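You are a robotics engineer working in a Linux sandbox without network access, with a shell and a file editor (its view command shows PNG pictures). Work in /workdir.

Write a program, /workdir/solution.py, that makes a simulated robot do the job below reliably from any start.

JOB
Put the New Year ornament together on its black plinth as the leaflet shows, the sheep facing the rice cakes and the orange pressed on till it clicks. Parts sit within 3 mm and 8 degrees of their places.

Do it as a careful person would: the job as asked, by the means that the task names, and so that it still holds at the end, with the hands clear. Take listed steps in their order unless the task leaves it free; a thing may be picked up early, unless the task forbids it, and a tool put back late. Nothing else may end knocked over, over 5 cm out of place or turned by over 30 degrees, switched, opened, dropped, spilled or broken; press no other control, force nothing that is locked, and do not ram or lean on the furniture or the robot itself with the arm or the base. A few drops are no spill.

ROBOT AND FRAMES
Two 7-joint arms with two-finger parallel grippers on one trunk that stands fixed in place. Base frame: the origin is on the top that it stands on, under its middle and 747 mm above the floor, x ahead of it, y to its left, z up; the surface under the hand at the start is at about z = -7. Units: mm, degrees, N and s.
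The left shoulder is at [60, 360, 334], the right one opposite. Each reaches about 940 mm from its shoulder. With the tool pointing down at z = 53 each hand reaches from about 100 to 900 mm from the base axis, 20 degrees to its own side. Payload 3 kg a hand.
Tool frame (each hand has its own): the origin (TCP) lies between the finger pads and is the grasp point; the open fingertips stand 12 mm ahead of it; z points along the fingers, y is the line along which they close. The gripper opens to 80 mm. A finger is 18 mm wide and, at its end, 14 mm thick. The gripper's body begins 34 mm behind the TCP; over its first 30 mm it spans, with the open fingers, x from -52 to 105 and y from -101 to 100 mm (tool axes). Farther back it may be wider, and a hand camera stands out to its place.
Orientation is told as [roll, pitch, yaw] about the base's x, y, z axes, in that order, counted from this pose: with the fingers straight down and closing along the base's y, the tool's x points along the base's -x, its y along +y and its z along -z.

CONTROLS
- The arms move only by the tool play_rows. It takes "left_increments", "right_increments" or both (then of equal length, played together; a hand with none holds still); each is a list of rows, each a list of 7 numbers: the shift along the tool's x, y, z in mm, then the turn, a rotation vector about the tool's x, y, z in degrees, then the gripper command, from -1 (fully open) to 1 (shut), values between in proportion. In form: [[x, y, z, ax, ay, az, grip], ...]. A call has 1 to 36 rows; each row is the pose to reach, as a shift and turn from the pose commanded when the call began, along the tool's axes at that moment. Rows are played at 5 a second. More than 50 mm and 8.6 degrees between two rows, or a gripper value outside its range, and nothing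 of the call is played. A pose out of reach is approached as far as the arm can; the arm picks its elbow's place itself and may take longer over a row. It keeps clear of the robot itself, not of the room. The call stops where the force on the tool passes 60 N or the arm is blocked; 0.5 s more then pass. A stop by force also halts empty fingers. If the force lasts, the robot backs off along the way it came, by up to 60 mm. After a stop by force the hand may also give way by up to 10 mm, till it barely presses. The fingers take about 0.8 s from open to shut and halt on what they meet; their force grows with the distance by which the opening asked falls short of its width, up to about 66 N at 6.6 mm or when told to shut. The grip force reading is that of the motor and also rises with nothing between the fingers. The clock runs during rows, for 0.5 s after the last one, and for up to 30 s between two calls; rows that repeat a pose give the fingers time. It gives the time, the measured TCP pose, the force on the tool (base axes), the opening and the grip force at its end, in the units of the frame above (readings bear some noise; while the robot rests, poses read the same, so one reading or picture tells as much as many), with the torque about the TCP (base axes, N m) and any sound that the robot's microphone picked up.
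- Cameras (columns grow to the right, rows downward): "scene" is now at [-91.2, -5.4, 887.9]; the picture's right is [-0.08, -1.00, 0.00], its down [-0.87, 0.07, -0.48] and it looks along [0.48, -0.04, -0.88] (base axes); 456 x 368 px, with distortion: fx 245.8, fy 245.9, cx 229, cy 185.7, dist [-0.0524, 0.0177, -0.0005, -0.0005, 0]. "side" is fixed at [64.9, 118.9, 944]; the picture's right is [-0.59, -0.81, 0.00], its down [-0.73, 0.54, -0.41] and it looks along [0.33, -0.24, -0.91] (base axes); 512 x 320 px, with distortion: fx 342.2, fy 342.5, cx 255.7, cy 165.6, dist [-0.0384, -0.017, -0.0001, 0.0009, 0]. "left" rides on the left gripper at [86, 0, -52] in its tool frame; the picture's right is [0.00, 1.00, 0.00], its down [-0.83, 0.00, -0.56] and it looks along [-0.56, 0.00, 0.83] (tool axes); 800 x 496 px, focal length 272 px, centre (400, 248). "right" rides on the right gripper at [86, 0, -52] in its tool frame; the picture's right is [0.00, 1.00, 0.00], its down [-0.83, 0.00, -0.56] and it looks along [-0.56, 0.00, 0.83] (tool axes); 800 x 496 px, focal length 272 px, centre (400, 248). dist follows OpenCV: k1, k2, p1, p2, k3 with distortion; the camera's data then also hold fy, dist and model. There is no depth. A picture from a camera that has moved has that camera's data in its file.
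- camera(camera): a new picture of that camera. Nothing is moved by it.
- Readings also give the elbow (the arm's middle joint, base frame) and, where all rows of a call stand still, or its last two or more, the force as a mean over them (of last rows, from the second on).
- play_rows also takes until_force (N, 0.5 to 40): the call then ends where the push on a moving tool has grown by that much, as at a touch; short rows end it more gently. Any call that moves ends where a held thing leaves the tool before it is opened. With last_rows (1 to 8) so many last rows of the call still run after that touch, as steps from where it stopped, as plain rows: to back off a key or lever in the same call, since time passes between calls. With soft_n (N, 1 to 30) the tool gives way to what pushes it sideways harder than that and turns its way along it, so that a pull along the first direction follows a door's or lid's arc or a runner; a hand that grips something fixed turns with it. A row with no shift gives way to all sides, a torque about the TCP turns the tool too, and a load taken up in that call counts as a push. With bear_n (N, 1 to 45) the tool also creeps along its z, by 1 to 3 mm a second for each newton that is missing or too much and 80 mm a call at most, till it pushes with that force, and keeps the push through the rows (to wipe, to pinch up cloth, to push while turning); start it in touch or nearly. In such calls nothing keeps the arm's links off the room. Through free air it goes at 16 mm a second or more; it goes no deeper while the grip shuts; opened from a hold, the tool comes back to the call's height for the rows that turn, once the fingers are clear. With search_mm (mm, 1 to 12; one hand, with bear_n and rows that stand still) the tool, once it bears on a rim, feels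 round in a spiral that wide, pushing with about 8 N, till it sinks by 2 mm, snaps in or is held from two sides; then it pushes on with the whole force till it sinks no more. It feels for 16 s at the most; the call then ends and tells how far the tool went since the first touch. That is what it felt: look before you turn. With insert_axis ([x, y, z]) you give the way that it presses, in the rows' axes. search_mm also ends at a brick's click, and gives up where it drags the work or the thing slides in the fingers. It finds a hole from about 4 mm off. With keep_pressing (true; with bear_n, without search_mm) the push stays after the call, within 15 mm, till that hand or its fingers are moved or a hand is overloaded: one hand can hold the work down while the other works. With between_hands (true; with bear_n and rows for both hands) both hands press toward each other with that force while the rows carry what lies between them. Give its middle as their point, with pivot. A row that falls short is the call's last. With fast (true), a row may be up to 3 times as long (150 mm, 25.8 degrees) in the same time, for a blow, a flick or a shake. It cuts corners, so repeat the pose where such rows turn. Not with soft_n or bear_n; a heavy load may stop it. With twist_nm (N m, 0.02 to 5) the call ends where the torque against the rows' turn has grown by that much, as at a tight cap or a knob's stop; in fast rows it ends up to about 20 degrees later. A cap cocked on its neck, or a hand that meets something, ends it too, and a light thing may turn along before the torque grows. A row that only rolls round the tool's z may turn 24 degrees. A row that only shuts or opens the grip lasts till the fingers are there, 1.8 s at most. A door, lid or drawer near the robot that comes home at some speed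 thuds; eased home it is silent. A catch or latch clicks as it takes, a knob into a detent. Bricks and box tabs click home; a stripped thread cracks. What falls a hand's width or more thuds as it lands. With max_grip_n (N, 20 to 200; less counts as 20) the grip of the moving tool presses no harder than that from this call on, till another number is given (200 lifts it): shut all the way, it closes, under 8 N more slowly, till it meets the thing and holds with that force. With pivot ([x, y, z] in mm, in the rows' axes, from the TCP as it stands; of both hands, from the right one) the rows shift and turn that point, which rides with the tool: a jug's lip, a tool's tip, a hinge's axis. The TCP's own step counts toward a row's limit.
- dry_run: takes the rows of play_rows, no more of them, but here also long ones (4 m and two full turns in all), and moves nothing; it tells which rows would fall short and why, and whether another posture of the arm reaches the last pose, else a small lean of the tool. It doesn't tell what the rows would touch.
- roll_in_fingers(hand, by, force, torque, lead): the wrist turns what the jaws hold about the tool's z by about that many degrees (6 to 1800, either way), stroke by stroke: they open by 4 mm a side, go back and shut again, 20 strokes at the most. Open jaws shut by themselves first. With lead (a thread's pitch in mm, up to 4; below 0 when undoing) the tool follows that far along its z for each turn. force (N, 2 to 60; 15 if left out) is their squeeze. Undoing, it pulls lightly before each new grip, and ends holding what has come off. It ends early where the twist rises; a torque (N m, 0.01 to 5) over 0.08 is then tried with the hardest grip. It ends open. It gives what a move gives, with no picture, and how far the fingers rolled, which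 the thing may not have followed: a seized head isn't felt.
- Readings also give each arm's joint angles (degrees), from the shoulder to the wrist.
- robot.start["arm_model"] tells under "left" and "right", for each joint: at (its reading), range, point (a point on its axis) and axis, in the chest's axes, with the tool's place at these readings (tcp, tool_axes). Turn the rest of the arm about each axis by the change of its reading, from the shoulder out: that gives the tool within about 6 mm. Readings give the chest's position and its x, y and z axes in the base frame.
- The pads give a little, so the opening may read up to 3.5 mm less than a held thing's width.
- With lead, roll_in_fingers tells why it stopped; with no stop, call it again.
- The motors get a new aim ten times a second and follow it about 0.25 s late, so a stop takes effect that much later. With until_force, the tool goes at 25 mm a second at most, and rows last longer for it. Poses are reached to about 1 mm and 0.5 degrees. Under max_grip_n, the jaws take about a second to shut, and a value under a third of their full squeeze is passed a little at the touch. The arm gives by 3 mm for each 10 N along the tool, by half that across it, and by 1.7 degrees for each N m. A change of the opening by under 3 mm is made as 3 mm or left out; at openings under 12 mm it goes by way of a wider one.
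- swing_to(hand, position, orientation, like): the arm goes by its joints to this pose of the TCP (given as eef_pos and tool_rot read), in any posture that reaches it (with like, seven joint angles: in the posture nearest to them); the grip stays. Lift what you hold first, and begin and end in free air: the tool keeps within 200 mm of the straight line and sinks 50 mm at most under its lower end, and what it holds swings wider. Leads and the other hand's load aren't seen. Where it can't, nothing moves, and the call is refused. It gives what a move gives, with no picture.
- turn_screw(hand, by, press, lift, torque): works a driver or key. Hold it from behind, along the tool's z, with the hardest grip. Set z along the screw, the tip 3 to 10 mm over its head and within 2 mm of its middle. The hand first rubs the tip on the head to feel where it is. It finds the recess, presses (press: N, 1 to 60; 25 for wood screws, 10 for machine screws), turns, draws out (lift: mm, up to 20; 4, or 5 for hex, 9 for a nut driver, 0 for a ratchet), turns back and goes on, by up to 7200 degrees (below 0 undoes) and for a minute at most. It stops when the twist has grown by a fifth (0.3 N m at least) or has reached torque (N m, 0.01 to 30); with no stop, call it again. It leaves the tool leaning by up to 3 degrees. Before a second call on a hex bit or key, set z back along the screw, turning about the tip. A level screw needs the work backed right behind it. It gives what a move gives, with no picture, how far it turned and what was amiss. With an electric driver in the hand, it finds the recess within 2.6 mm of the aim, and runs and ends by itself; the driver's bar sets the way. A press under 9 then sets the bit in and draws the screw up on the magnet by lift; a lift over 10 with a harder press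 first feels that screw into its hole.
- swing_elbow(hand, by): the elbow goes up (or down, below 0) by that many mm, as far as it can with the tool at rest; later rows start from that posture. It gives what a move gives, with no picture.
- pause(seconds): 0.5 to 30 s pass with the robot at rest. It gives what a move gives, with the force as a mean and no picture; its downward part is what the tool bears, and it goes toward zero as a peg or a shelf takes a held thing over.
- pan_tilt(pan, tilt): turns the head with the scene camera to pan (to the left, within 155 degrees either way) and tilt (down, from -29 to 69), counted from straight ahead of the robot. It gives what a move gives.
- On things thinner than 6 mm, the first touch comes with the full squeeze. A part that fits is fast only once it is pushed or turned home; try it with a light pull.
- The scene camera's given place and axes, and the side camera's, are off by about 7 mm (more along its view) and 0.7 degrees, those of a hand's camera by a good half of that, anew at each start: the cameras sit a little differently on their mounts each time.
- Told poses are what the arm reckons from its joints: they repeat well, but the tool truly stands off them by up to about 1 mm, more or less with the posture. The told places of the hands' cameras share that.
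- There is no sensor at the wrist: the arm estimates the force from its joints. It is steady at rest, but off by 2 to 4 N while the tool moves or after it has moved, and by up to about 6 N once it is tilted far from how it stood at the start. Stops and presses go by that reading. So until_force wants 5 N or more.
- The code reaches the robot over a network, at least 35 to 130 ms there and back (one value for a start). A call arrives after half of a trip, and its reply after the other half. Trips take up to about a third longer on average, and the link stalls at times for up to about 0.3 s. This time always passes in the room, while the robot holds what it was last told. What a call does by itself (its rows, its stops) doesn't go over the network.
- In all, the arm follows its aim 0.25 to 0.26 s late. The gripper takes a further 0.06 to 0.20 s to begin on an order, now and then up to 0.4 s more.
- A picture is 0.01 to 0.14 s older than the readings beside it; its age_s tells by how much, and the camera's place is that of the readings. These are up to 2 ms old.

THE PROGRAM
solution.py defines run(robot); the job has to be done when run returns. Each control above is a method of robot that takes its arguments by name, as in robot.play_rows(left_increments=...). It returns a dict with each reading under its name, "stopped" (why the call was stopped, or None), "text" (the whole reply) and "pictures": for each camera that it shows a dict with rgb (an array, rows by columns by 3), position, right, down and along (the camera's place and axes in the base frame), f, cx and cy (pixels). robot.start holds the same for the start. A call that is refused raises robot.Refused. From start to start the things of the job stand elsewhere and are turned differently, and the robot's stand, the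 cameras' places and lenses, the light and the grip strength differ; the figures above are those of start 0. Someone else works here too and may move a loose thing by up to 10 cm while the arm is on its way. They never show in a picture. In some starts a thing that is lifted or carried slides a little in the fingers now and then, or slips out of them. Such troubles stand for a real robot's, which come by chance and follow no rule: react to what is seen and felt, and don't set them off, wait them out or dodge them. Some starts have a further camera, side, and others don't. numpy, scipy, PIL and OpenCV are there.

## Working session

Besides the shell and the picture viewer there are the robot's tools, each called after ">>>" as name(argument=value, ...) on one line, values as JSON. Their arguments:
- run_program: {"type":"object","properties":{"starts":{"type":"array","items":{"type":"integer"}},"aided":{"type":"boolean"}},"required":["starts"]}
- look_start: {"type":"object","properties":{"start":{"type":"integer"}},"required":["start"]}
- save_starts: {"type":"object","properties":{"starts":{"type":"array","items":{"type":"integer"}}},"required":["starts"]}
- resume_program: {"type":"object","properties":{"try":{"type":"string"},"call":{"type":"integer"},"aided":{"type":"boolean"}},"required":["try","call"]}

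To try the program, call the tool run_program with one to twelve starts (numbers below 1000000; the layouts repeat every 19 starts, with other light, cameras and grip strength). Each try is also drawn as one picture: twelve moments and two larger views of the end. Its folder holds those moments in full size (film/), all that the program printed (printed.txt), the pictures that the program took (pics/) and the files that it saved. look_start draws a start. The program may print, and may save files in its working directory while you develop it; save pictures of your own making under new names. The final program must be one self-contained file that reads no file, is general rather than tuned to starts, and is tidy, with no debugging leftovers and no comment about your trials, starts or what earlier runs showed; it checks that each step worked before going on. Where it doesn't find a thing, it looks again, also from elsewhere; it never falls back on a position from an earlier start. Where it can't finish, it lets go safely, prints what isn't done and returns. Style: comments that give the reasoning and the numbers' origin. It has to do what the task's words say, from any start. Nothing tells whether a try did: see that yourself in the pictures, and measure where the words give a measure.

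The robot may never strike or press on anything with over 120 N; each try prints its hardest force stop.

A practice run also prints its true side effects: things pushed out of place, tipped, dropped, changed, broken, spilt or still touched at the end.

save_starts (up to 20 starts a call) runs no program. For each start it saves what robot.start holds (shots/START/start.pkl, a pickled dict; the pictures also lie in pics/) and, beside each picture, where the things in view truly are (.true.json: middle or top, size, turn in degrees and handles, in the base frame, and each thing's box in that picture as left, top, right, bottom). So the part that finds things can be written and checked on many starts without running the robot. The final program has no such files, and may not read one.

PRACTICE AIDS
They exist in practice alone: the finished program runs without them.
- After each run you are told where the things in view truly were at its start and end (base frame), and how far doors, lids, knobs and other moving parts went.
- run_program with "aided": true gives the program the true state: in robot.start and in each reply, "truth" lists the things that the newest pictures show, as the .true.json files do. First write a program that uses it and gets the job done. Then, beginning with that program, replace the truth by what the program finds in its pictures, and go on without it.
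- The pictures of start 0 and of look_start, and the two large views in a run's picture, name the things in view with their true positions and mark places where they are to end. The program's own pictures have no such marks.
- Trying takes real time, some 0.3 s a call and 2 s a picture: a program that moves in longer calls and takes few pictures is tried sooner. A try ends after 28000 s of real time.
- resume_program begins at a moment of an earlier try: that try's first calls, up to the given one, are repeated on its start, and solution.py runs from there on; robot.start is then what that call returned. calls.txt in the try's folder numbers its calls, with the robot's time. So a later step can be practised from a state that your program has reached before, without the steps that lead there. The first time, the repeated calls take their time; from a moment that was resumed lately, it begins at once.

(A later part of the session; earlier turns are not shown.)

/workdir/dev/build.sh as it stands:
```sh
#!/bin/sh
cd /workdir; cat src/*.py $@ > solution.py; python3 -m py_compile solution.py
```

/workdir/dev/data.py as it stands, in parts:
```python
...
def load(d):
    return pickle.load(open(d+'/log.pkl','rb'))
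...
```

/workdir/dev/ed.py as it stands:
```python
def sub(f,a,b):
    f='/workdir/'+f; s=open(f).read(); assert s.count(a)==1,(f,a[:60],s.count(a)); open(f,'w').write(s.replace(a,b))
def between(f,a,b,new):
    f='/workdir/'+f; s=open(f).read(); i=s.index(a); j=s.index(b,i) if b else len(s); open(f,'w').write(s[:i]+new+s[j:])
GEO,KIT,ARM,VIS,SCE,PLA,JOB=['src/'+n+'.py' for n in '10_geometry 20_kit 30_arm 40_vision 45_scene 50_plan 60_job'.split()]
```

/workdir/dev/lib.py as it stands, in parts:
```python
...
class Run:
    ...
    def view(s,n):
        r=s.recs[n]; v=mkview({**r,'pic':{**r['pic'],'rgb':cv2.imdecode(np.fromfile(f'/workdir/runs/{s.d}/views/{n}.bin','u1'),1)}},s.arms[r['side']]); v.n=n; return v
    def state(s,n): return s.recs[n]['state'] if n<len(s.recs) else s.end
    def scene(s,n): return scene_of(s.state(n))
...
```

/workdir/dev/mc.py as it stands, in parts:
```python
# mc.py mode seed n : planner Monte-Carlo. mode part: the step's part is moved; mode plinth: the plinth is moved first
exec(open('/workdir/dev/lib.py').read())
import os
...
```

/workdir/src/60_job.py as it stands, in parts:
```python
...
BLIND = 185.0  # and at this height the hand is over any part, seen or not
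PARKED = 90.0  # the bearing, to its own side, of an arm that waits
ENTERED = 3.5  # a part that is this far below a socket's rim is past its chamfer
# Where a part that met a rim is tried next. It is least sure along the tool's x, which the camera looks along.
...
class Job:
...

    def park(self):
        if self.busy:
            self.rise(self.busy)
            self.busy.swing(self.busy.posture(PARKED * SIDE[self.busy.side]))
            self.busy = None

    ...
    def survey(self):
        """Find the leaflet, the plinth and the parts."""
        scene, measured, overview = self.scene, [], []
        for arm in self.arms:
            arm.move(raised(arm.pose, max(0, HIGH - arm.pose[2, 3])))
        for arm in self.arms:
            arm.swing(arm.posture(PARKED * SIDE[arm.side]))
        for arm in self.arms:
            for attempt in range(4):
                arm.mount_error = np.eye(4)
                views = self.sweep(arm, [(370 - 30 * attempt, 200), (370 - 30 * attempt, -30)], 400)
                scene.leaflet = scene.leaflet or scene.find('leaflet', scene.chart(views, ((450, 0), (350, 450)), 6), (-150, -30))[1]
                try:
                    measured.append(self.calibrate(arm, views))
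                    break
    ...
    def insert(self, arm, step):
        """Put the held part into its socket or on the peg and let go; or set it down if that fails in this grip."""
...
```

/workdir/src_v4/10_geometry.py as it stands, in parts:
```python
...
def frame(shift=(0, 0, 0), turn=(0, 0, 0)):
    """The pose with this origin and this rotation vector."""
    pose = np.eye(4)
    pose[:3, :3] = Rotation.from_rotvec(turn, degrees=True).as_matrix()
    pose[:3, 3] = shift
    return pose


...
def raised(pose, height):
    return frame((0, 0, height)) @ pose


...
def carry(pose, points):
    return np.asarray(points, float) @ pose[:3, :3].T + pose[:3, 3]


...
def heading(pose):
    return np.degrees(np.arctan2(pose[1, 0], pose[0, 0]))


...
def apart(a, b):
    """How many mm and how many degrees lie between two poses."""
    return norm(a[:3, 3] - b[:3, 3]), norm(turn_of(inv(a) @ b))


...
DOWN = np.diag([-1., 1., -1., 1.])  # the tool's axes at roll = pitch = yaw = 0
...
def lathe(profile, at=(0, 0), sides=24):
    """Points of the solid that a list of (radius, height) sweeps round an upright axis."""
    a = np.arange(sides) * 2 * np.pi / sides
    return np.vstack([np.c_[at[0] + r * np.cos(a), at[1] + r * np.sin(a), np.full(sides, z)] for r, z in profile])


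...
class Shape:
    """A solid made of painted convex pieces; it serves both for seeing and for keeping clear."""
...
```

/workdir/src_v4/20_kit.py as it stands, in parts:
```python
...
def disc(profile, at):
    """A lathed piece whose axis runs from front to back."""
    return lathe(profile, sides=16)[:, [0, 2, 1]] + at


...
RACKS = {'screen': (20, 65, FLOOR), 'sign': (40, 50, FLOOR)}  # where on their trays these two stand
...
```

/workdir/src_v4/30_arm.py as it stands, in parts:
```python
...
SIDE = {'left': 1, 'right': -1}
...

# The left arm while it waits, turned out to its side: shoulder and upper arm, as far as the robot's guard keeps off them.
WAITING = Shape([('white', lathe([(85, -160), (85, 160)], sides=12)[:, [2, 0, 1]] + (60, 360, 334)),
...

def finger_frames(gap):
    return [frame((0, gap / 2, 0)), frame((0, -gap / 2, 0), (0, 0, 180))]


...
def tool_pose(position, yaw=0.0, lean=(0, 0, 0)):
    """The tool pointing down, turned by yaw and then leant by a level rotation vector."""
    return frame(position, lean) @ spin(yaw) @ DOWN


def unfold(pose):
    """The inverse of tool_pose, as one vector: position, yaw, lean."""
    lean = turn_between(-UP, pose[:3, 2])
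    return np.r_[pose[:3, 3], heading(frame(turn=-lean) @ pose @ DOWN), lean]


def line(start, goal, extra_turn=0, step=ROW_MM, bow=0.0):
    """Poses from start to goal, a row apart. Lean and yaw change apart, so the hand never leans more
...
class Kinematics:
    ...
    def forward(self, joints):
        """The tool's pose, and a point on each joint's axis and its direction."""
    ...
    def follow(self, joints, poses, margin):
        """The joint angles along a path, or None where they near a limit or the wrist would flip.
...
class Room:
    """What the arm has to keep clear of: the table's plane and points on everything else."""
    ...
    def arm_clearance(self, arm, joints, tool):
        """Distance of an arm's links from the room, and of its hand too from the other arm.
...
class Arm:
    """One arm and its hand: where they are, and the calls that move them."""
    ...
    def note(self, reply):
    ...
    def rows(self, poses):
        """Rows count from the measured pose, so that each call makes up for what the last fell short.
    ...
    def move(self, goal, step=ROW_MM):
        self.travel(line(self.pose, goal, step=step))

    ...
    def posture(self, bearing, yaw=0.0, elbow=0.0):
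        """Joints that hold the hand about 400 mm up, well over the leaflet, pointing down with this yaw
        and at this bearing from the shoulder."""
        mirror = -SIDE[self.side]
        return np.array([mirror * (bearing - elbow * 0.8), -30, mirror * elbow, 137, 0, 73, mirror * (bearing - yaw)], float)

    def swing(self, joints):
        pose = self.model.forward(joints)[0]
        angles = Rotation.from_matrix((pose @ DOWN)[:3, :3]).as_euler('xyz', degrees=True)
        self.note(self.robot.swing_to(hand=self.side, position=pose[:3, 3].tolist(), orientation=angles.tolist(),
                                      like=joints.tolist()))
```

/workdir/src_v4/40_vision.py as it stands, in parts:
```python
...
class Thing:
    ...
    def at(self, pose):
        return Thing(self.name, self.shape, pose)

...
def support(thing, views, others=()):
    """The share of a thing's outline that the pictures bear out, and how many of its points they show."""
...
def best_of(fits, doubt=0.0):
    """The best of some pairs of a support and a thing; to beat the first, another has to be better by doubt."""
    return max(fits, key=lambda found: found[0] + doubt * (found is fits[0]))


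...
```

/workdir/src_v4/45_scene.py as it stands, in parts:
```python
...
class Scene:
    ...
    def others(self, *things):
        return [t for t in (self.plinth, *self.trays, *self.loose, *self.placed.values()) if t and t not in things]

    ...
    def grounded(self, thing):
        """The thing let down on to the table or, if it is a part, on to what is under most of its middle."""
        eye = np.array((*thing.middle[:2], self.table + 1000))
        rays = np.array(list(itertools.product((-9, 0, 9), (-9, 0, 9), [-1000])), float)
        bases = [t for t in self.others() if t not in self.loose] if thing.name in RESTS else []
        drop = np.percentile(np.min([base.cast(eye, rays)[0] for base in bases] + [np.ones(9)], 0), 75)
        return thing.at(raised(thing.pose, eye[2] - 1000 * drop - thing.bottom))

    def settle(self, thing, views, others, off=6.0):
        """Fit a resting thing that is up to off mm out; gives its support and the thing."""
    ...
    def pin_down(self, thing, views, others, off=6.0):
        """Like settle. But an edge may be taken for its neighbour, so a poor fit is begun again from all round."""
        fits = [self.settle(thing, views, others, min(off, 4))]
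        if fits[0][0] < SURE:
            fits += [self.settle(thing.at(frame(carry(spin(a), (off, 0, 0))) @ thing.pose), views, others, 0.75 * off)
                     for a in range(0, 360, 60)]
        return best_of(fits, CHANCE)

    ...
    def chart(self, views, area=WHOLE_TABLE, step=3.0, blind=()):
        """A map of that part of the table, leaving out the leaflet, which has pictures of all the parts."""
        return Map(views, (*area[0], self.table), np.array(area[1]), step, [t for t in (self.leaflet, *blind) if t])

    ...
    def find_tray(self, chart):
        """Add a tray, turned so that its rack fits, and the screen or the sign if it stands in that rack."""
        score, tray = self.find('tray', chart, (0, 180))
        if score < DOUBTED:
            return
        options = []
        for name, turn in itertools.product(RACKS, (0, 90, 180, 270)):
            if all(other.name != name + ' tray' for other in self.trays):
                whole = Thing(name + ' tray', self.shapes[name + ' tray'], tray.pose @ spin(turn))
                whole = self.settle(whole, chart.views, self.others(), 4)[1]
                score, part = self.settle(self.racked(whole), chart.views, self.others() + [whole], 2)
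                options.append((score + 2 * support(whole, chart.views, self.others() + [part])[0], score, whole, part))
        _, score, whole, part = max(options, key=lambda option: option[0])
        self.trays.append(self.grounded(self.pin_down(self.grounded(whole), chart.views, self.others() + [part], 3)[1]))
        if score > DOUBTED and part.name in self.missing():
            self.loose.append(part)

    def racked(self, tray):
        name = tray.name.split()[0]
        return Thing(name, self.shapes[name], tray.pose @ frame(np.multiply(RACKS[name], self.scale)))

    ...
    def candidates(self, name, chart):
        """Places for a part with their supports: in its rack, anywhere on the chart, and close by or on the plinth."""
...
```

```bash
cd /workdir && cat > /tmp/e1.py <<'EOF'
import sys; sys.path.insert(0,'/workdir/dev')
from ed import *
between(ARM,'# The left arm while it waits','''

def finger_frames''','''# An arm that waits is turned out and back, so that neither its shoulder nor its elbow juts towards the work.
# These are the right arm's joints then, and the left arm's shoulder and upper arm as far as the robot's guard keeps off them.
PARKED = np.array([-130., -10, 0, 125, 0, 65, -45])
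WAITING = Shape([('white', carry(frame((60, 360, 334), (0, 0, 130)), disc([(50, -160), (85, -110), (85, 110), (50, 160)], 0))),
                 ('white', np.vstack([lathe([(85, 334)], (60, 360), 12), lathe([(125, 620), (100, 730)], (70, 350), 12)]))])
''')
between(ARM,'    def swing(self',None,'''    def swing(self, joints):
        """Go by the joints, in arcs of 100 degrees at most: a swing may not bulge by more than 200 mm."""
        for stage in np.linspace(self.joints, joints, int(abs(joints - self.joints)[0] / 100) + 2)[1:]:
            pose = self.model.forward(stage)[0]
            angles = Rotation.from_matrix((pose @ DOWN)[:3, :3]).as_euler('xyz', degrees=True)
            self.note(self.robot.swing_to(hand=self.side, position=pose[:3, 3].tolist(), orientation=angles.tolist(),
                                          like=stage.tolist()))

    def park(self):
        self.swing(PARKED * (-SIDE[self.side]) ** np.array([1, 0, 0, 0, 0, 0, 0]))
''')
sub(ARM,"self.swing(PARKED * (-SIDE[self.side]) ** np.array([1, 0, 0, 0, 0, 0, 0]))","self.swing(PARKED)")
sub(JOB,"PARKED = 90.0  # the bearing, to its own side, of an arm that waits\n","")
sub(JOB,"self.busy.swing(self.busy.posture(PARKED * SIDE[self.busy.side]))","self.busy.swing(PARKED)")
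sub(JOB,"arm.swing(arm.posture(PARKED * SIDE[arm.side]))","arm.swing(PARKED)")
between(ARM,'''
    def park(self''',None,'')
sub(ARM,"These are the right arm's joints then, and","These are its joints then, and")
EOF
python3 /tmp/e1.py; tail -12 src/30_arm.py; cat > /tmp/exp.py <<'EOF'


def run(robot):
    import pickle
    np.set_printoptions(precision=0,suppress=True,linewidth=170)
    L,R=arms=[Arm(robot,s) for s in SIDE]
    print(L.model.limits[:,6],R.model.limits[:,6],L.posture(90),R.posture(-90))
    for a in arms: a.move(raised(a.pose,max(0,365-a.pose[2,3])))
    for a in arms: a.swing(PARKED); print(a.joints,unfold(a.pose),a.reply['time_s'])
    out=[]
    for yaw0 in 20,110,200,65:
      R.swing(R.posture(70,yaw0)); print(R.joints,R.reply['time_s'])
      for x,y,z in itertools.product((150,190,230,270),(185,210,235,260,285,310),(120,)):
        goal=tool_pose((x,y,z),yaw0); legs=[line(R.pose,raised(goal,130)),line(raised(goal,130),goal)]
        stride = sum(map(len, legs)) // 34 + 1
        t=robot.dry_run(**R.rows([p for leg in legs for p in leg[::-stride][::-1]]))['text']
        out.append((x,y,yaw0,R.joints,legs,t))
    pickle.dump(out,open('dry.pkl','wb'))
EOF
dev/build.sh /tmp/exp.py
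```

```text
        """Joints that hold the hand about 400 mm up, well over the leaflet, pointing down with this yaw
        and at this bearing from the shoulder."""
        mirror = -SIDE[self.side]
        return np.array([mirror * (bearing - elbow * 0.8), -30, mirror * elbow, 137, 0, 73, mirror * (bearing - yaw)], float)

    def swing(self, joints):
        """Go by the joints, in arcs of 100 degrees at most: a swing may not bulge by more than 200 mm."""
        for stage in np.linspace(self.joints, joints, int(abs(joints - self.joints)[0] / 100) + 2)[1:]:
            pose = self.model.forward(stage)[0]
            angles = Rotation.from_matrix((pose @ DOWN)[:3, :3]).as_euler('xyz', degrees=True)
            self.note(self.robot.swing_to(hand=self.side, position=pose[:3, 3].tolist(), orientation=angles.tolist(),
                                          like=stage.tolist()))
```

>>> run_program(starts=[7], aided=true)

```text
start 7: the program ran to its end; ended at 37 s after 107 calls; force stops 0; side effects: none; picture: runs/018_start7/film.png
truly, at the start (base frame, mm): 
truly, at the end (base frame, mm): ornament plinth middle [278.0, -16.0, 45.0], turned 173.0 degrees; large rice cake middle [269.0, 157.0, 11.0], turned -95.0 degrees; small rice cake middle [322.0, -306.0, 9.0], turned -102.0 degrees; gold screen middle [418.0, -391.0, 56.0], turned -102.0 degrees; bamboo decoration middle [331.0, 258.0, 39.0], turned 36.0 degrees; bamboo decoration middle [390.0, -198.0, 33.0], turned -123.0 degrees; greeting sign middle [361.0, 150.0, 31.0], turned -95.0 degrees; clay sheep middle [324.0, -212.0, 14.0], turned 22.0 degrees; wooden orange middle [205.0, 243.0, 6.0], turned -31.0 degrees
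[-209.  119.] [-209.  119.] [-90. -30.  -0. 137.   0.  73. -90.] [-90. -30.   0. 137.   0.  73. -90.]
[-125.  -10.   -5.  125.   -1.   65.  -44.] [-259.  740.  364.   85.    0.    0.   -0.] 8.0
[-123.  -10.   -6.  125.   -1.   65.  -44.] [-260. -740.  365.  -85.    0.    0.   -0.] 14.3
[ 67. -30.   2. 137.   1.  73.  49.] 21.2
[ 69. -30.   1. 137.   0.  73. -40.] 25.4
[  70.  -30.    0.  137.   -0.   73. -130.] 29.8
[ 70. -30.   0. 137.   0.  73.   5.] 35.2
```

```bash
cd /workdir && export OMP_NUM_THREADS=1 OPENBLAS_NUM_THREADS=1; cat > /tmp/q.py <<'EOF'
exec(open('/workdir/dev/lib.py').read())
st=pickle.load(open('/workdir/shots/0/start.pkl','rb')); arms=[Arm(NS(start=st),s) for s in SIDE]; R=arms[1]
room=Room(-5,[np.array([[900,0,0.]])]); rows={}
for x,y,yaw,q,legs,t in pickle.load(open('runs/018_start7/dry.pkl','rb')):
    path=sum(legs,[]); tr=R.model.follow(q,path,0)
    c=tr and round(min(room.arm_clearance(R,j,p) for j,p in zip(tr,path)))
    rows.setdefault((yaw,x),[]).append('%4s%s'%(c,'X' if 'other arm' in t else 's' if 'would fall' in t else ' '))
for k in rows: print(k,*rows[k])
EOF
python3 /tmp/q.py
```

```text
(20, 150)    2   -22X  -36X  -54X  -73X  -82X
(20, 190)   23     6   -10X  -29X  -47X  -66X
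(20, 230)   51    34    15    -3   -22X  -34X
(20, 270)   57    56    41    22    10     4 
(110, 150)   10    13     5   -13   -32X  -51X
(110, 190)   36    35    31    12    -7   -28X
(110, 230)   53    53    52    32    15    -2 
(110, 270)   58    57    56    56    42    25 
(200, 150)    1   -19   -37X  -54X  -70X  -80X
(200, 190)   24     6   -10   -29X  -48X  -64X
(200, 230)   52    34    15    -4   -22X  -36X
(200, 270)   58    58    40    22     9     2 
(65, 150)    4   -15   -34X  -52X  -71X  -81X
(65, 190)   27     6   -14   -32X  -46X  -65X
(65, 230)   48    31    13    -2   -21X  -40X
(65, 270)   58    58    42    23     4   -14X
```

View /workdir/runs/018_start7/film.png

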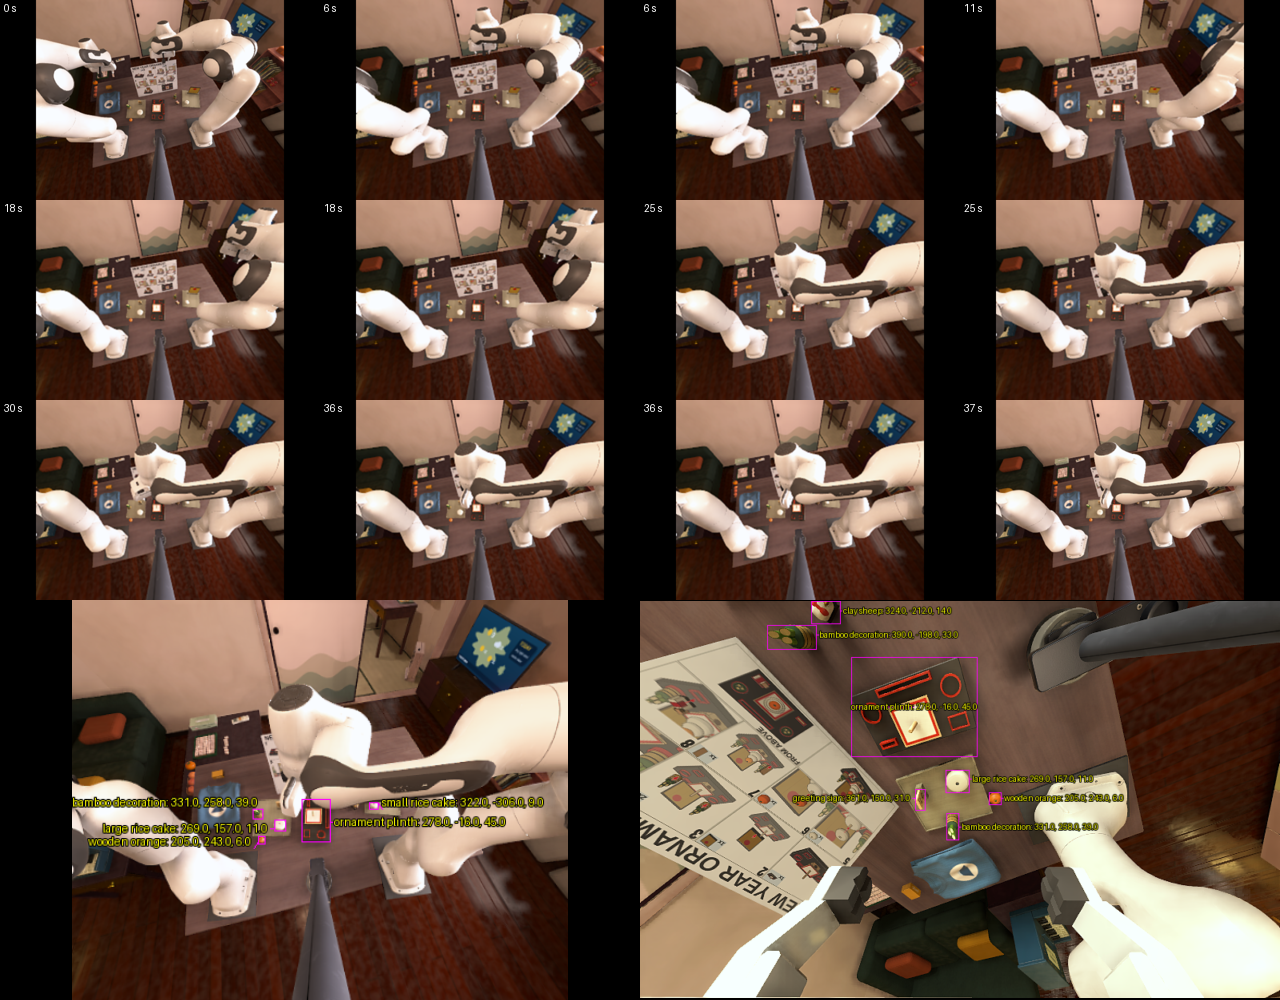

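```bash
cd /workdir && export OMP_NUM_THREADS=1 OPENBLAS_NUM_THREADS=1; cat > /tmp/e1.py <<'EOF'
import sys; sys.path.insert(0,'/workdir/dev')
from ed import *
sub(ARM,"disc([(50, -160), (85, -110), (85, 110), (50, 160)], 0)","disc([(45, -155), (78, -110), (78, 110), (45, 155)], 0)")
sub(ARM,"lathe([(85, 334)], (60, 360), 12), lathe([(125, 620), (100, 730)], (70, 350), 12)","lathe([(78, 334)], (60, 360), 12), lathe([(120, 620), (95, 730)], (70, 350), 12)")
EOF
python3 /tmp/e1.py
(timeout 3000 python3 dev/mc.py plinth 'range(2,16)' > /tmp/mc1.txt 2>&1 &)
cat > /tmp/q.py <<'EOF'
exec(open('/workdir/dev/lib.py').read())
R=Run('016_start19')
for n,r in enumerate(R.recs[:24]): s=R.state(n); print(n,r['side'],unfold(r['pose'])[:4],[(t[0],t[1][:2,3].round(),round(heading(t[1]))) for t in s['trays']])
EOF
python3 /tmp/q.py; grep -n "def support" -A32 src/40_vision.py; grep -n "def best_of" -A22 src/40_vision.py
```

```text
0 left [412.5  199.6  323.8   -0.17] []
1 left [413.2  -28.5  325.1    0.19] []
2 left [ 381.8  -127.9   194.4   -45.08] []
3 left [ 379.6  -64.8  153.2 -130.1] []
4 left [322.3 -67.8 153.8 -45.3] []
5 left [ 319.4 -125.9  154.    39.7] []
6 left [381.3   30.6  223.7   -0.12] []
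7 left [442.8  199.   225.4    0.18] []
8 left [442.1  380.5  223.9   -0.24] []
9 right [ 411.6  -199.9   324.9    -0.04] []
10 right [412.3   29.   324.5    0.04] []
11 right [384.3 -58.7 194.7  45.1] []
12 right [320.8 -62.5 154.1 -40. ] []
13 right [ 323.1 -118.6  154.5   44.8] []
14 right [ 380.9 -123.   154.   129.6] []
15 right [381.9  -30.5  224.1    0.17] []
16 right [ 442.5  -199.9   223.8     0.24] []
17 right [ 442.2  -378.6   224.6    -0.04] []
18 right [ 470.8 -354.5  152.7  -80.8] [('sign tray', array([331., 149.]), -81), ('screen tray', array([ 399., -338.]), 9)]
19 right [ 470.8 -354.5  152.7  -80.8] [('sign tray', array([331., 149.]), -81), ('screen tray', array([ 399., -338.]), 9)]
20 right [ 472.8 -355.7  113.   -81.4] [('sign tray', array([331., 149.]), -81), ('screen tray', array([ 399., -338.]), 9)]
21 right [ 472.1 -354.5  112.9  -80.9] [('sign tray', array([331., 149.]), -81), ('screen tray', array([ 399., -338.]), 9)]
22 right [ 345.5  -46.4  185.1 -172.6] [('sign tray', array([331., 149.]), -81), ('screen tray', array([ 399., -338.]), 9)]
23 right [ 391.6    19.4   221.2  -172.23] [('sign tray', array([331., 149.]), -81)]
166:def support(thing, views, others=()):
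167-    """The share of a thing's outline that the pictures bear out, and how many of its points they show."""
168-    found = shown = 0
169-    for view in views:
170-        edges = Edges(thing, view, 2, others)
171-        found += (edges.counts * edges.strengths * np.exp(-(edges.offsets / 1.3) ** 2)).sum()
172-        shown += edges.counts.sum()
173-    return found / (shown + 3), shown
174-
175-
176-def fit(thing, views, slack, reaches, others=(), pivot=None, calibrate=0.0):
177-    """The thing moved onto its edges in the pictures, looking as many pixels far as each of reaches in turn.
178-    slack is how far it may be off, in shifts along and turns about the axes of pivot. With calibrate, the
179-    share by which its size may be off, that size and the mounts of the cameras are fitted, too."""
180-    pivot = frame(thing.middle) if pivot is None else pivot
181-    arms = list(dict.fromkeys(view.arm for view in views)) if calibrate else []
182-    slack = np.r_[slack, calibrate or 1e-6, [3, 3, 5, 0.4, 0.4, 0.4] * len(arms)]
183-    unknowns = np.r_[np.zeros(7), [x for arm in arms for x in (*arm.mount_error[:3, 3], *turn_of(arm.mount_error))]]
184-    start = inv(pivot) @ thing.pose
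185-    for reach in reaches:
186-        normal, pull = np.diag(slack ** -2.0), -unknowns / slack ** 2
187-        for view in views:
188-            edges = Edges(thing, view, reach, others, max(2.5, reach * 0.7))
189-            if len(edges.points):
190-                slopes, camera = edges.slopes()
191-                slopes, levers = slopes @ pivot[:3, :3], carry(inv(pivot), edges.points) - unknowns[:3]
192-                rows = np.column_stack([slopes, np.radians(np.cross(levers, slopes)), (levers * slopes).sum(1),
193-                                        *[camera * (arm is view.arm) for arm in arms]])
194-                normal += rows.T @ (rows * edges.weights[:, None])
195-                pull += rows.T @ (edges.offsets * edges.weights)
196-        unknowns += np.linalg.solve(normal, pull)
197-        size = np.diag([1 + unknowns[6]] * 3 + [1]) if calibrate else np.eye(4)
198-        thing = thing.at(pivot @ frame(unknowns[:3], unknowns[3:6]) @ size @ start)
204:def best_of(fits, doubt=0.0):
205-    """The best of some pairs of a support and a thing; to beat the first, another has to be better by doubt."""
206-    return max(fits, key=lambda found: found[0] + doubt * (found is fits[0]))
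207-
208-
209-def best_fit(guesses, views, slack, reach, others=(), pivot=None, doubt=0.0):
210-    """The support of the guess that fits best, and that guess fitted."""
211-    fits = [fit(guess, views, slack, np.geomspace(reach, 1.5, 5), others, pivot) for guess in guesses]
212-    return best_of([(support(thing, views, others)[0], thing) for thing in fits], doubt)
213-
214-
215-class Map:
216-    """Pictures laid on level planes and averaged, to find where a model's view from above fits in."""
217-    TURNS = 8  # directions of edges that are told apart
218-
219-    def __init__(self, views, centre, half, step, blind=()):
220-        self.views, self.step, self.layers = views, step, {}
221-        self.size = tuple(int(2 * h / step) for h in half)
222-        self.corner = np.array(centre[:2]) - half
223-        self.pictures = []
224-        for view in views:
225-            fine = step * view.focal / max(view.pose[2, 3] - centre[2], 80)  # pixels to a cell
226-            clear = np.ones(view.rgb.shape[:2], np.uint8)
```

```bash
cd /workdir && export OMP_NUM_THREADS=1 OPENBLAS_NUM_THREADS=1; cat > /tmp/e1.py <<'EOF'
import sys; sys.path.insert(0,'/workdir/dev')
from ed import *
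sub(SCE,'''        options = []
        for name, turn in itertools.product(RACKS, (0, 90, 180, 270)):
''','''        # It is only 20 mm longer than wide, so a quarter turn about any of its corners fits two of its sides as well.
        across = best_of([self.settle(tray.at(tray.pose @ frame((x, y, 0), (0, 0, 90))), chart.views, self.others(), 5)
                          for x in (-10, 0, 10) for y in (-10, 0, 10)])[1]
        options = []
        for name, tray, turn in itertools.product(RACKS, (tray, across), (0, 180)):
''')
EOF
python3 /tmp/e1.py; cat > dev/surveytest.py <<'EOF'
# surveytest.py RUN.. : find the trays again from the recorded survey
exec(open('/workdir/dev/lib.py').read())
for d in sys.argv[1:]:
    R=Run(d); n=[k for k,r in enumerate(R.recs) if r['state']['trays']][0]; sc=R.scene(n); was=sc.trays; sc.trays,sc.loose=[],[]
    idx=[k for k in range(n) if 200<R.recs[k]['pose'][2,3]<260 and abs(unfold(R.recs[k]['pose'])[3])<3]
    views=[R.view(k) for k in idx]; t0=time.time(); chart=sc.chart(views,blind=[sc.plinth])
    for _ in range(2): sc.find_tray(chart)
    print(d,len(idx),[(t.name[:4],t.pose[:2,3].round(),round(heading(t.pose)),round(float(support(t,views,sc.others(t))[0]),2),[np.round(apart(t.pose,o.pose)) for o in was if o.name==t.name]) for t in sc.trays],[round(float(support(t,views,sc.others(t))[0]),2) for t in sc.loose],round(time.time()-t0),flush=True)
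EOF
python3 dev/surveytest.py $(cd runs; ls -d 016* 014* 013* 012*) 2>&1 | sed 's/array//g'; cat /tmp/mc1.txt
```

```text
012_start10 6 [('sign', ([274., 170.]), -66, 0.56, [([0., 0.])]), ('scre', ([ 366., -325.]), -53, 0.56, [([3., 0.])])] [0.74, 0.67] 10
012_start4 6 [('sign', ([382., 190.]), -98, 0.56, [([0., 0.])]), ('scre', ([ 299., -316.]), -87, 0.51, [([0., 0.])])] [0.22, 0.68] 11
012_start5 6 [('sign', ([263., 223.]), -75, 0.57, [([0., 0.])]), ('scre', ([ 401., -309.]), -73, 0.54, [([0., 0.])])] [0.61, 0.58] 10
012_start8 6 [('sign', ([405., 298.]), -106, 0.59, [([0., 0.])]), ('scre', ([ 264., -202.]), -99, 0.49, [([0., 0.])])] [0.76, 0.62] 10
013_start1 6 [('scre', ([ 362., -174.]), -84, 0.55, [([0., 0.])]), ('sign', ([289., 309.]), -80, 0.59, [([0., 0.])])] [0.62, 0.74] 10
013_start2 6 [('sign', ([365., 158.]), -105, 0.62, [([0., 0.])]), ('scre', ([ 319., -361.]), -77, 0.52, [([0., 0.])])] [0.7, 0.7] 11
013_start7 6 [('sign', ([316., 192.]), -95, 0.57, [([0., 0.])]), ('scre', ([ 361., -355.]), -102, 0.44, [([0., 0.])])] [0.72, 0.56] 10
013_start9 6 [('scre', ([ 309., -284.]), -95, 0.5, [([3., 1.])]), ('sign', ([329., 211.]), -90, 0.48, [([0., 0.])])] [0.72, 0.24] 10
014_start11 6 [('sign', ([344., 181.]), -86, 0.67, [([0., 0.])]), ('scre', ([ 374., -370.]), -91, 0.61, [([0., 0.])])] [0.69, 0.72] 10
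014_start12 6 [('scre', ([ 310., -284.]), -100, 0.56, [([0., 0.])]), ('sign', ([277., 234.]), -97, 0.51, [([0., 0.])])] [0.59, 0.69] 10
014_start13 6 [('sign', ([336., 152.]), -89, 0.63, [([0., 0.])]), ('scre', ([ 339., -375.]), -95, 0.42, [([0., 0.])])] [0.66, 0.7] 10
014_start14 6 [('scre', ([ 366., -233.]), -80, 0.54, [([0., 0.])]), ('sign', ([308., 270.]), -84, 0.55, [([0., 0.])])] [0.68, 0.66] 9
014_start15 6 [('sign', ([353., 249.]), -1, 0.57, [([0., 0.])]), ('scre', ([ 349., -255.]), -1, 0.52, [([0., 0.])])] [0.67, 0.44] 11
014_start7 6 [('scre', ([ 361., -355.]), -102, 0.45, [([0., 0.])]), ('sign', ([316., 192.]), -95, 0.58, [([0., 0.])])] [0.61, 0.69] 10
016_start16 6 [('sign', ([370., 329.]), -108, 0.5, [([0., 0.])]), ('scre', ([ 242., -118.]), -109, 0.51, [([0., 0.])])] [0.7, 0.53] 9
016_start17 6 [('scre', ([ 314., -345.]), -88, 0.55, [([0., 0.])]), ('sign', ([278., 141.]), -93, 0.55, [([0., 0.])])] [0.64, 0.63] 10
016_start18 6 [('sign', ([308., 126.]), -89, 0.55, [([0., 0.])]), ('scre', ([ 420., -383.]), -85, 0.57, [([0., 0.])])] [0.6, 0.54] 10
016_start19 6 [('sign', ([331., 149.]), -81, 0.53, [([0., 0.])]), ('scre', ([ 409., -346.]), -81, 0.59, [([13., 90.])])] [0.45, 0.64] 10
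016_start20 6 [('scre', ([ 362., -174.]), -84, 0.49, [([0., 0.])]), ('sign', ([289., 309.]), -80, 0.47, [([0., 0.])])] [0.57, 0.61] 11
016_start21 6 [('sign', ([364., 157.]), -105, 0.54, [([0., 0.])]), ('scre', ([ 319., -361.]), -77, 0.51, [([0., 0.])])] [0.61, 0.58] 10
016_start22 6 [('sign', ([276., 233.]), -85, 0.51, [([0., 0.])]), ('scre', ([ 321., -265.]), -86, 0.47, [([0., 0.])])] [0.59, 0.56] 11
016_start23 6 [('sign', ([382., 190.]), -98, 0.53, [([0., 0.])]), ('scre', ([ 299., -316.]), -86, 0.52, [([0., 0.])])] [0.58, 0.66] 10
2 L16 plinth [224. 156.] 17 ok 14
3 L16 plinth [241.  90.] 17 ok 14
4 L14 plinth [338.  23.] -177 ok 10
5 L14 plinth [296. -84.] -177 bamboo [293. 368.] [bam] 37
6 L9 plinth [214.   2.] 103 ok 9
7 L18 plinth [ 364. -178.] 102 ok 10
8 L14 plinth [332. -20.] -177 ok 10
9 L9 plinth [184. -25.] 103 ok 10
10 L15 plinth [311. -14.] -3 ok 10
```

```bash
cd /workdir && export OMP_NUM_THREADS=1 OPENBLAS_NUM_THREADS=1; cat dev/tr.sh; cat dev/truthlog.py | head -20; python3 dev/truthlog.py 016_start23 bamboo | cut -c1-200 | head -40
```

```text
#!/bin/bash
# tr.sh RUN 'from-regex' N [skip] : compact trace
grep -v "fit fitted\|look_at\|= way_to.*-> (\|= feel\|recheck.*-> () \|= fetch.*True\|< aim\|> aim\|watch_plinth\|> verify\|fit sits" /workdir/runs/$1/trace.txt | sed -n "/$2/,\$p" | sed -E "s/hand would fall short: row [0-9, ]+/ /; s/hand out of reach, approached as far as the arm can: row [0-9, ]+/ OOR /; s/the force on the tool changed by as much as w/TOUCH/; s/\{'until_force': ([0-9.]+)\}/uf\1/; s/ +/ /g; s/\. / /g; s/-0 /0 /g; s/; another posture.*//" | cut -c1-${W:-200} | tail -n +${4:-1} | head -$3
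# true pose of things by name along a run: truthlog.py RUN name
exec(open('/workdir/dev/lib.py').read())
R=Run(sys.argv[1]); last=None
for n,r in enumerate(R.recs):
    c=sorted([(tuple(t['centre']),t['yaw'],t['tilt']) for t in r['truth'] or [] if TN.get(t['name'])==sys.argv[2]])
    new=[x for x in c if x not in (last or [])]
    if new: print(n,r['call'],*new,end=' | ')
    last=(last or [])+new
0 8 ((298.0, 304.0, 35.0), -76.0, 0) ((315.0, -359.0, 41.0), -33.0, 0) | 29 120 ((315.0, -359.0, 71.0), -33.0, 0) | 30 125 ((387.0, -45.0, 174.0), 165.0, 0) | 31 127 ((387.0, -45.0, 88.0), 164.0, 0) |
```

```bash
cd /workdir && export OMP_NUM_THREADS=1 OPENBLAS_NUM_THREADS=1; cat > /tmp/e1.py <<'EOF'
import sys; sys.path.insert(0,'/workdir/dev')
from ed import *
between(SCE,'''                score, part = self.settle(self.racked(whole)''','''    def racked''','''                score, part = self.settle(self.racked(whole), chart.views, self.others() + [whole], 2)
                options.append((score + 2 * support(whole, chart.views, self.others() + [part])[0], whole, part))
        _, whole, part = best_of(options)
        self.trays.append(self.grounded(self.pin_down(self.grounded(whole), chart.views, self.others() + [part], 3)[1]))

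''')
sub(SCE,"Add a tray, turned so that its rack fits, and the screen or the sign if it stands in that rack.","Add a tray, turned so that its rack fits, with the screen or the sign that stands in that rack.")
sub('dev/surveytest.py',"    print(d,","    sc.loose=[next(sc.candidates(nm,chart))[1] for nm in RACKS]\n    print(d,")
EOF
python3 /tmp/e1.py; (python3 dev/surveytest.py $(cd runs; ls -d 016* 014* 013* 012*) > /tmp/st.txt 2>&1 &); cat dev/score.py; python3 dev/score.py 016_start23; W=170 dev/tr.sh 016_start23 'take.*bamboo' 75
```

```text
# final errors from the last views' truth (aided runs)
exec(open('/workdir/dev/lib.py').read())
for d in sys.argv[1:]:
    R=Run(d); T={}
    for r in R.recs[-6:]:
        for n in set(TN.get(t['name']) for t in r['truth'] or []):
            c=[t for t in r['truth'] if TN.get(t['name'])==n]
            if len(c)>=len(T.get(n,[])): T[n]=c
    p=T['plinth'][0]; s=p['size'][0]/220; P=frame((*p['centre'][:2],p['foot_top_z'][0]))@spin(p['yaw']); out=[]
    for st in STEPS:
        g=P@frame(np.multiply(st.seat,s)); t=min(T[st.name],key=lambda t:norm(t['centre']-g[:3,3])); e=carry(inv(g),(*t['centre'][:2],t['foot_top_z'][0]))
        if st.name=='sheep': e[0]+=3.3*s
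        out.append('%s %.1f/%.0f/%s%s'%(st.name[:3],norm(e[:2]),e[2],'' if st.name in ROUND else 'y%.0f'%wrap(t['yaw']-p['yaw']),'t%d'%t['tilt'] if t['tilt'] else ''))
    print(d,' '.join(out))
016_start23 scr 0.1/0/y0 bam 1.4/0/y1 bam 0.8/0/y8 lar 0.2/1/ sma 1.1/0/ ora 0.2/1/ sig 1.0/0/y0 she 0.6/0/y1
 109 56 > take bamboo[ 314.7 -359.1 2.9 -0.3 0 -33.9] Pick(right [ 24 -30 0 137 0 73 -62.] grip[ -5.1 6 56.8 120 -39 -22.5 0 ] w18.3)
 113 56 settle bamboo (view27) 0.54 [-0.14 -0.03 0.17 0.09 0.06 1 ]
 115 56 settle bamboo (view27, view28) 0.57 [-0.19 0.08 0.21 0.16 0.05 1.03]
 117 57 play r 9 [ 0.5 -0.5 24.9 -0.1 -0.2 0.3 0.2] uf8.0 | pos [314.0, -351.3, 59.9] F [1.1, 3.1, 0.9] gap 32.5 0.2 | 
 118 57 play r 2 [ 0 0 0 0 0 0 1.] {} | pos [314.0, -351.2, 60.0] F [1.2, 3.1, 1.1] gap 16.4 49.0 | 
 120 58 = watch_held right view29 -> 0.55 [ -4.95 6.19 57.11 120.07 -38.96 -22.53 0 ]
 120 58 > insert right bamboo
 126 58 = bring right ((0, [387 -44.1 16.4 -15.8 0 0 0 ])) -> [387 -44.1 16.4 -15.8 0 0 0 ] 
 127 58 = watch_held right view31 -> 0.66 [ -4.55 6.15 57 120.05 -39.13 -22.56 0 ]
 129 59 = watch_held right view32 -> 0.67 [ -4.3 6.07 57.04 120.04 -39.07 -22.58 0 ]
 129 59 > lower right [387.4 -43.8 16.5 -15.7 0 0 0 ] 8.49
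 133 59 play r 6 [-8.5 0.8 8 -0.3 0.1 -0.1 1 ] uf8.0 | pos [389.6, -51.0, 73.2] F [-0.1, 2.0, 4.7] gap 16.4 48.9 | 
 133 59 < lower -> True 
 134 59 play r 2 [0 0 0 0 0 0 0.3] {} | pos [389.5, -51.2, 73.1] F [0.5, 2.1, 0.3] gap 27.6 0.0 | 
 136 60 = sits bamboo view33 -> True 
 136 60 > do bamboo
 142 62 > take bamboo[297.8 304.3 -2 0.4 0.3 -75.1] Pick(left [ 21 -30 0 137 0 73 -24.] grip[ 3 1.8 55.1 30 -15 26 0 ] w19.2)
 146 62 settle bamboo (view35) 0.55 [-0.16 -0.19 -0.03 0.06 -0.12 -0.17]
 148 63 settle bamboo (view35, view36) 0.57 [ 0 -0.39 -0.4 0.02 -0.27 -0.69]
 150 63 play l 9 [-0.1 -0.2 25.7 -0.1 0 0.1 0.2] uf8.0 | pos [300.0, 301.5, 52.4] F [-0.7, -1.0, 1.9] gap 33.6 0.0 | 
 151 63 play l 2 [ 0 0 0 0 0 0 1.] {} | pos [300.1, 301.2, 52.9] F [-1.7, -1.0, 5.7] gap 18.2 49.0 | 
 153 64 = watch_held left view37 -> 0.47 [ 3.24 2.4 55.26 28.62 -15.23 25.39 0 ]
 153 64 > insert left bamboo
 159 64 = bring left ((0, [236.4 -1.3 16 -15.8 0 0 0 ])) -> [236.4 -1.3 16 -15.8 0 0 0 ] 
 160 65 = watch_held left view39 -> 0.45 [ 3.32 2.32 55.31 28.77 -15.13 25.3 0 ]
 162 67 = watch_held left view40 -> 0.42 [ 3.23 2.39 55.25 28.85 -15.06 25.31 0 ]
 162 67 > lower left [236.4 0 16.1 -15.7 0 0 0 ] 8.49
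 166 67 play l 7 [-6.2 0 10.4 0.2 0.4 0 1 ] uf8.0 | pos [232.1, -1.8, 72.0] F [1.8, 0.4, 4.1] gap 17.8 48.8 | TOUCH 
 166 67 < lower -> True 
 167 67 play l 2 [0 0 0 0 0 0 0.3] {} | pos [232.1, -1.8, 72.0] F [1.5, 0.1, 3.6] gap 29.0 0.1 | 
 169 68 = sits bamboo view41 -> False 
 174 69 = sits bamboo view42 -> True 
 174 69 > do large cake
 179 72 > take large cake[334.4 158.8 2.3 0.2 -0.1 34.9] Pick(right [ 64 -30 0 137 0 73 29.] grip[ -2.3 0 19.1 0 0 -15 0 ] w52.8)
 183 72 settle large cake (view44) 0.66 [ 0.81 -1.26 0.51 -0.06 -0.06 -0.69]
 185 72 settle large cake (view44, view45) 0.54 [ 0.77 -1.3 0.46 -0.07 -0.13 2.33]
 187 72 play r 9 [-0.1 0.5 24.7 -0.1 0.1 -0.2 -0.7] uf8.0 | pos [333.8, 156.4, 21.8] F [1.3, 1.3, 1.9] gap 66.5 0.0 | 
 188 72 play r 2 [ 0 0 0 0 0 0 1.] {} | pos [334.2, 156.5, 21.7] F [1.0, 1.8, 0.9] gap 51.8 48.9 | 
 190 73 = watch_held right view46 -> 0.20 [ -2.46 0 18.71 -0.2 0.16 -14.94 0 ]
 190 73 > insert right large cake
 196 73 = bring right [24] -> [320.3 12.2 46.3 89.6 0 0 0 ] 
 197 74 = watch_held right view48 -> 0.48 [ -3.56 -0.17 22.1 -0.49 0.4 -14.02 0 ]
 199 74 = watch_held right view49 -> 0.58 [ -3.93 -0.27 22.04 -0.53 0.32 -13.92 0 ]
 199 74 > lower right [321.4 11.3 46.4 89.3 0 0 0 ] 49.04
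 203 74 play r 27 [13.4 -0.8 50.5 0 0 0.2 1 ] uf8.0 | pos [321.1, 15.0, 69.4] F [0.2, 1.8, 1.3] gap 50.8 43.8 | TOUCH 
 203 74 < lower -> True 
 204 74 play r 2 [ 0 0 0 0 0 0 -0.5] {} | pos [321.1, 15.0, 69.3] F [0.3, 1.8, 1.0] gap 61.6 0.1 | 
 206 75 = sits large cake view50 -> True 
 206 75 > do small cake
 214 81 > take small cake[ 249.5 -276.4 2.2 0.1 -0.1 -101.2] Pick(left [ 70 -30 0 137 0 73 -31.] grip[ -4.5 0 16.3 0 0 -30 0 ] w41.4)
 218 81 settle small cake (view52) 0.45 [ 1.42 -1.1 0.15 -0.03 -0.15 -0.25]
 220 82 settle small cake (view52, view53) 0.44 [-0.07 -0.92 0.72 -0.04 -0.23 -2.14]
 222 82 play l 9 [-0.2 -0.5 25.6 0.2 0.1 -0.1 -0.4] uf8.0 | pos [249.1, -271.6, 18.9] F [-0.5, 1.2, 2.0] gap 54.9 0.1 | 
 223 82 play l 2 [ 0 0 0 0 0 0 1.] {} | pos [249.2, -271.5, 18.9] F [-0.5, 0.8, 0.8] gap 39.9 49.2 | 
 225 82 = watch_held left view54 -> 0.33 [ -4.42 -0.24 15.77 0.03 -0.05 -29.88 0 ]
 225 82 > insert left small cake
 230 82 = bring left [24] -> [321.4 11.7 68.2 74.3 0 0 0 ] 
 231 83 = watch_held left view56 -> 0.30 [ -4.2 -0.01 16.04 -0.17 0.07 -29.59 0 ]
 233 83 = watch_held left view57 -> 0.38 [ -3.69 -0.07 15.86 -0.32 0.09 -29.68 0 ]
 233 84 > lower left [320.1 12.4 68.1 74.5 0 0 0 ] 27.35
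 235 84 play l 16 [15.3 -0.1 26.5 -0.3 0.1 0.2 1 ] uf8.0 | pos [321.3, 15.8, 84.0] F [1.0, 0.8, 4.7] gap 39.9 48.4 | 
 235 84 < lower -> True 
 236 84 play l 2 [ 0 0 0 0 0 0 -0.3] {} | pos [321.4, 15.7, 82.7] F [0.9, -0.2, 1.0] gap 50.8 0.1 | 
 238 84 = sits small cake view58 -> True 
 238 84 > do orange
 243 84 > take orange[506.4 255.7 -2.3 -0.1 0.1 172.3] Pick(left [ 13 -30 0 137 0 73 -175.] grip[ 0 0 14.3 0 0 0 0 ] w28.3)
 247 84 settle orange (view60) 0.61 [-0.4 0.07 -0.03 0.02 -0.05 1.76]
 249 84 settle orange (view60, view61) 0.63 [-0.15 -0.05 -0.73 0.05 -0.04 2.66]
 251 85 play l 9 [ 0.3 0 25.6 -0.1 0 -0.2 -0.1] uf8.0 | pos [506.4, 255.4, 10.9] F [1.0, -0.1, 0.9] gap 42.7 0.0 | 
 252 85 play l 2 [0 0 0 0 0 0 1.] {} | pos [506.4, 255.4, 11.0] F [1.1, -0.3, 0.9] gap 25.9 49.0 | 
 254 85 = watch_held left view62 -> 0.56 [-0.68 0.62 14.18 -0.13 0.09 -0.08 0 ]
 254 85 > insert left orange
 259 85 = bring left [24] -> [319.8 12.2 86.1 59.6 0 0 0 ] 
 260 85 = watch_held left view64 -> 0.32 [-0.43 0.58 13.72 -0.03 0.04 0.16 0 ]
 262 86 = watch_held left view65 -> 0.33 [-0.57 0.59 13.77 0.07 0 0.19 0 ]
```

```bash
cd /workdir && export OMP_NUM_THREADS=1 OPENBLAS_NUM_THREADS=1; for d in $(cd runs; ls -d 016* 014* 013* 012*); do echo -n "$d: "; grep -o "take bamboo.*" runs/$d/trace.txt | sed -E 's/.*grip\[ *([-0-9.]+) +([-0-9.]+) +([-0-9.]+) +([-0-9.]+) +([-0-9.]+) +([-0-9.]+).*w([0-9.]+).*/(z\3 y\4 w\7)/' | tr '\n' ' '; python3 dev/score.py $d 2>/dev/null | grep -o "bam [^ ]*" | tr '\n' ' '; echo; done; cat runs/016_start22/printed.txt; sed 's/array//g' /tmp/st.txt | sed -E 's/^([^ ]+).*\)\] \[/\1 [/' | tr '\n' ';'; cat /tmp/mc1.txt | tail -5
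```

```text
012_start10: (z55. y180. w19.4) (z55. y180. w19.4) (z56.9 y-60. w19.4) bam 0.8/0/y0 bam 1.0/0/y-2 
012_start4: (z55.6 y120. w18.4) (z52.2 y180. w18.4) (z54. y-60. w18.4) bam 0.4/0/y1 bam 1.0/0/y120 
012_start5: (z55.8 y-120. w19.0) (z55.8 y0. w19.0) bam 1.0/-1/y1 bam 0.6/-1/y120 
012_start8: (z52. y-120. w18.3) (z59.7 y90. w19.4) bam 0.8/0/y-1 bam 0.3/0/y-1 
013_start1: (z55.6 y60. w19.1) (z56.3 y60. w19.1) (z56.1 y-60. w19.1) bam 1.1/-1/y1 bam 0.3/-1/y-1 
013_start2: (z55.7 y-120. w19.0) (z54.3 y-60. w19.0) bam 0.3/0/y1 bam 1.1/0/y-22 
013_start7: bam 151.2/-19/y64 bam 256.7/-19/y64 
013_start9: (z55.8 y-120. w19.0) (z55.9 y180. w19.0) (z55.8 y-60. w19.0) bam 0.5/0/y2 bam 0.9/0/y-2 
014_start11: (z57.3 y90. w19.8) (z57.3 y90. w19.8) bam 0.1/1/y-1 bam 0.8/1/y0 
014_start12: (z53.4 y60. w18.8) (z53.5 y-120. w18.8) (z55. y60. w18.8) (z55.3 y-60. w18.8) bam 0.5/-0/y0 bam 0.7/-0/y-2 
014_start13: (z56.5 y-120. w19.3) (z56.5 y-60. w19.3) bam 1.1/-1/y2 bam 0.8/-1/y0 
014_start14: (z53. y-120. w18.0) (z52.5 y120. w18.0) (z53. y-60. w18.0) bam 1.0/1/y1 bam 1.1/1/y-1 
014_start15: (z56.4 y-120. w19.2) (z56.4 y-60. w19.2) bam 0.2/-1/y2 bam 0.8/-1/y-1 
014_start7: (z55.4 y-120. w18.9) (z55.4 y-60. w18.8) bam 0.5/1/y1 bam 0.5/1/y-1 
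016_start16: bam 341.5/-19/y-109 bam 235.3/-19/y-109 
016_start17: (z56.2 y-30. w19.9) (z55. y-60. w18.7) bam 0.9/-0/y2 bam 0.4/-0/y-2 
016_start18: (z54.6 y60. w18.8) (z55.1 y-60. w18.8) bam 0.7/-0/y0 bam 0.8/-0/y-2 
016_start19: (z52. y-120. w18.3) (z53.8 y0. w18.3) bam 0.5/0/y1 bam 0.5/0/y-1 
016_start20: (z56.3 y-120. w19.2) (z54. y90. w20.6) (z56.3 y-60. w19.2) bam 0.5/-1/y1 bam 1.5/-1/y-1 
016_start21: (z57.3 y60. w19.0) (z55.2 y-120. w19.0) (z55.7 y-60. w19.0) bam 0.6/0/y-1 bam 0.5/0/y-1 
016_start22: (z54.8 y-120. w18.7) (z53. y60. w18.7) (z54.5 y60. w18.7) (z54.9 y-90. w20.0) (z52.9 y0. w18.7) bam 0.5/-0/y1 bam 0.7/-0/y0 
016_start23: (z56.8 y120. w18.3) (z55.1 y30. w19.2) bam 1.4/0/y1 bam 0.8/0/y8 
bamboo: the bamboo slipped out of the fingers
bamboo: the bamboo slipped out of the fingers
The ornament is together.
012_start10 [0.67, 0.74] 10;7 L18 plinth [ 364. -178.] 102 ok 10
8 L14 plinth [332. -20.] -177 ok 10
9 L9 plinth [184. -25.] 103 ok 10
10 L15 plinth [311. -14.] -3 ok 10
11 L2 plinth [209. -88.] 165 sheep [ 292. -254.] [she] 122
```

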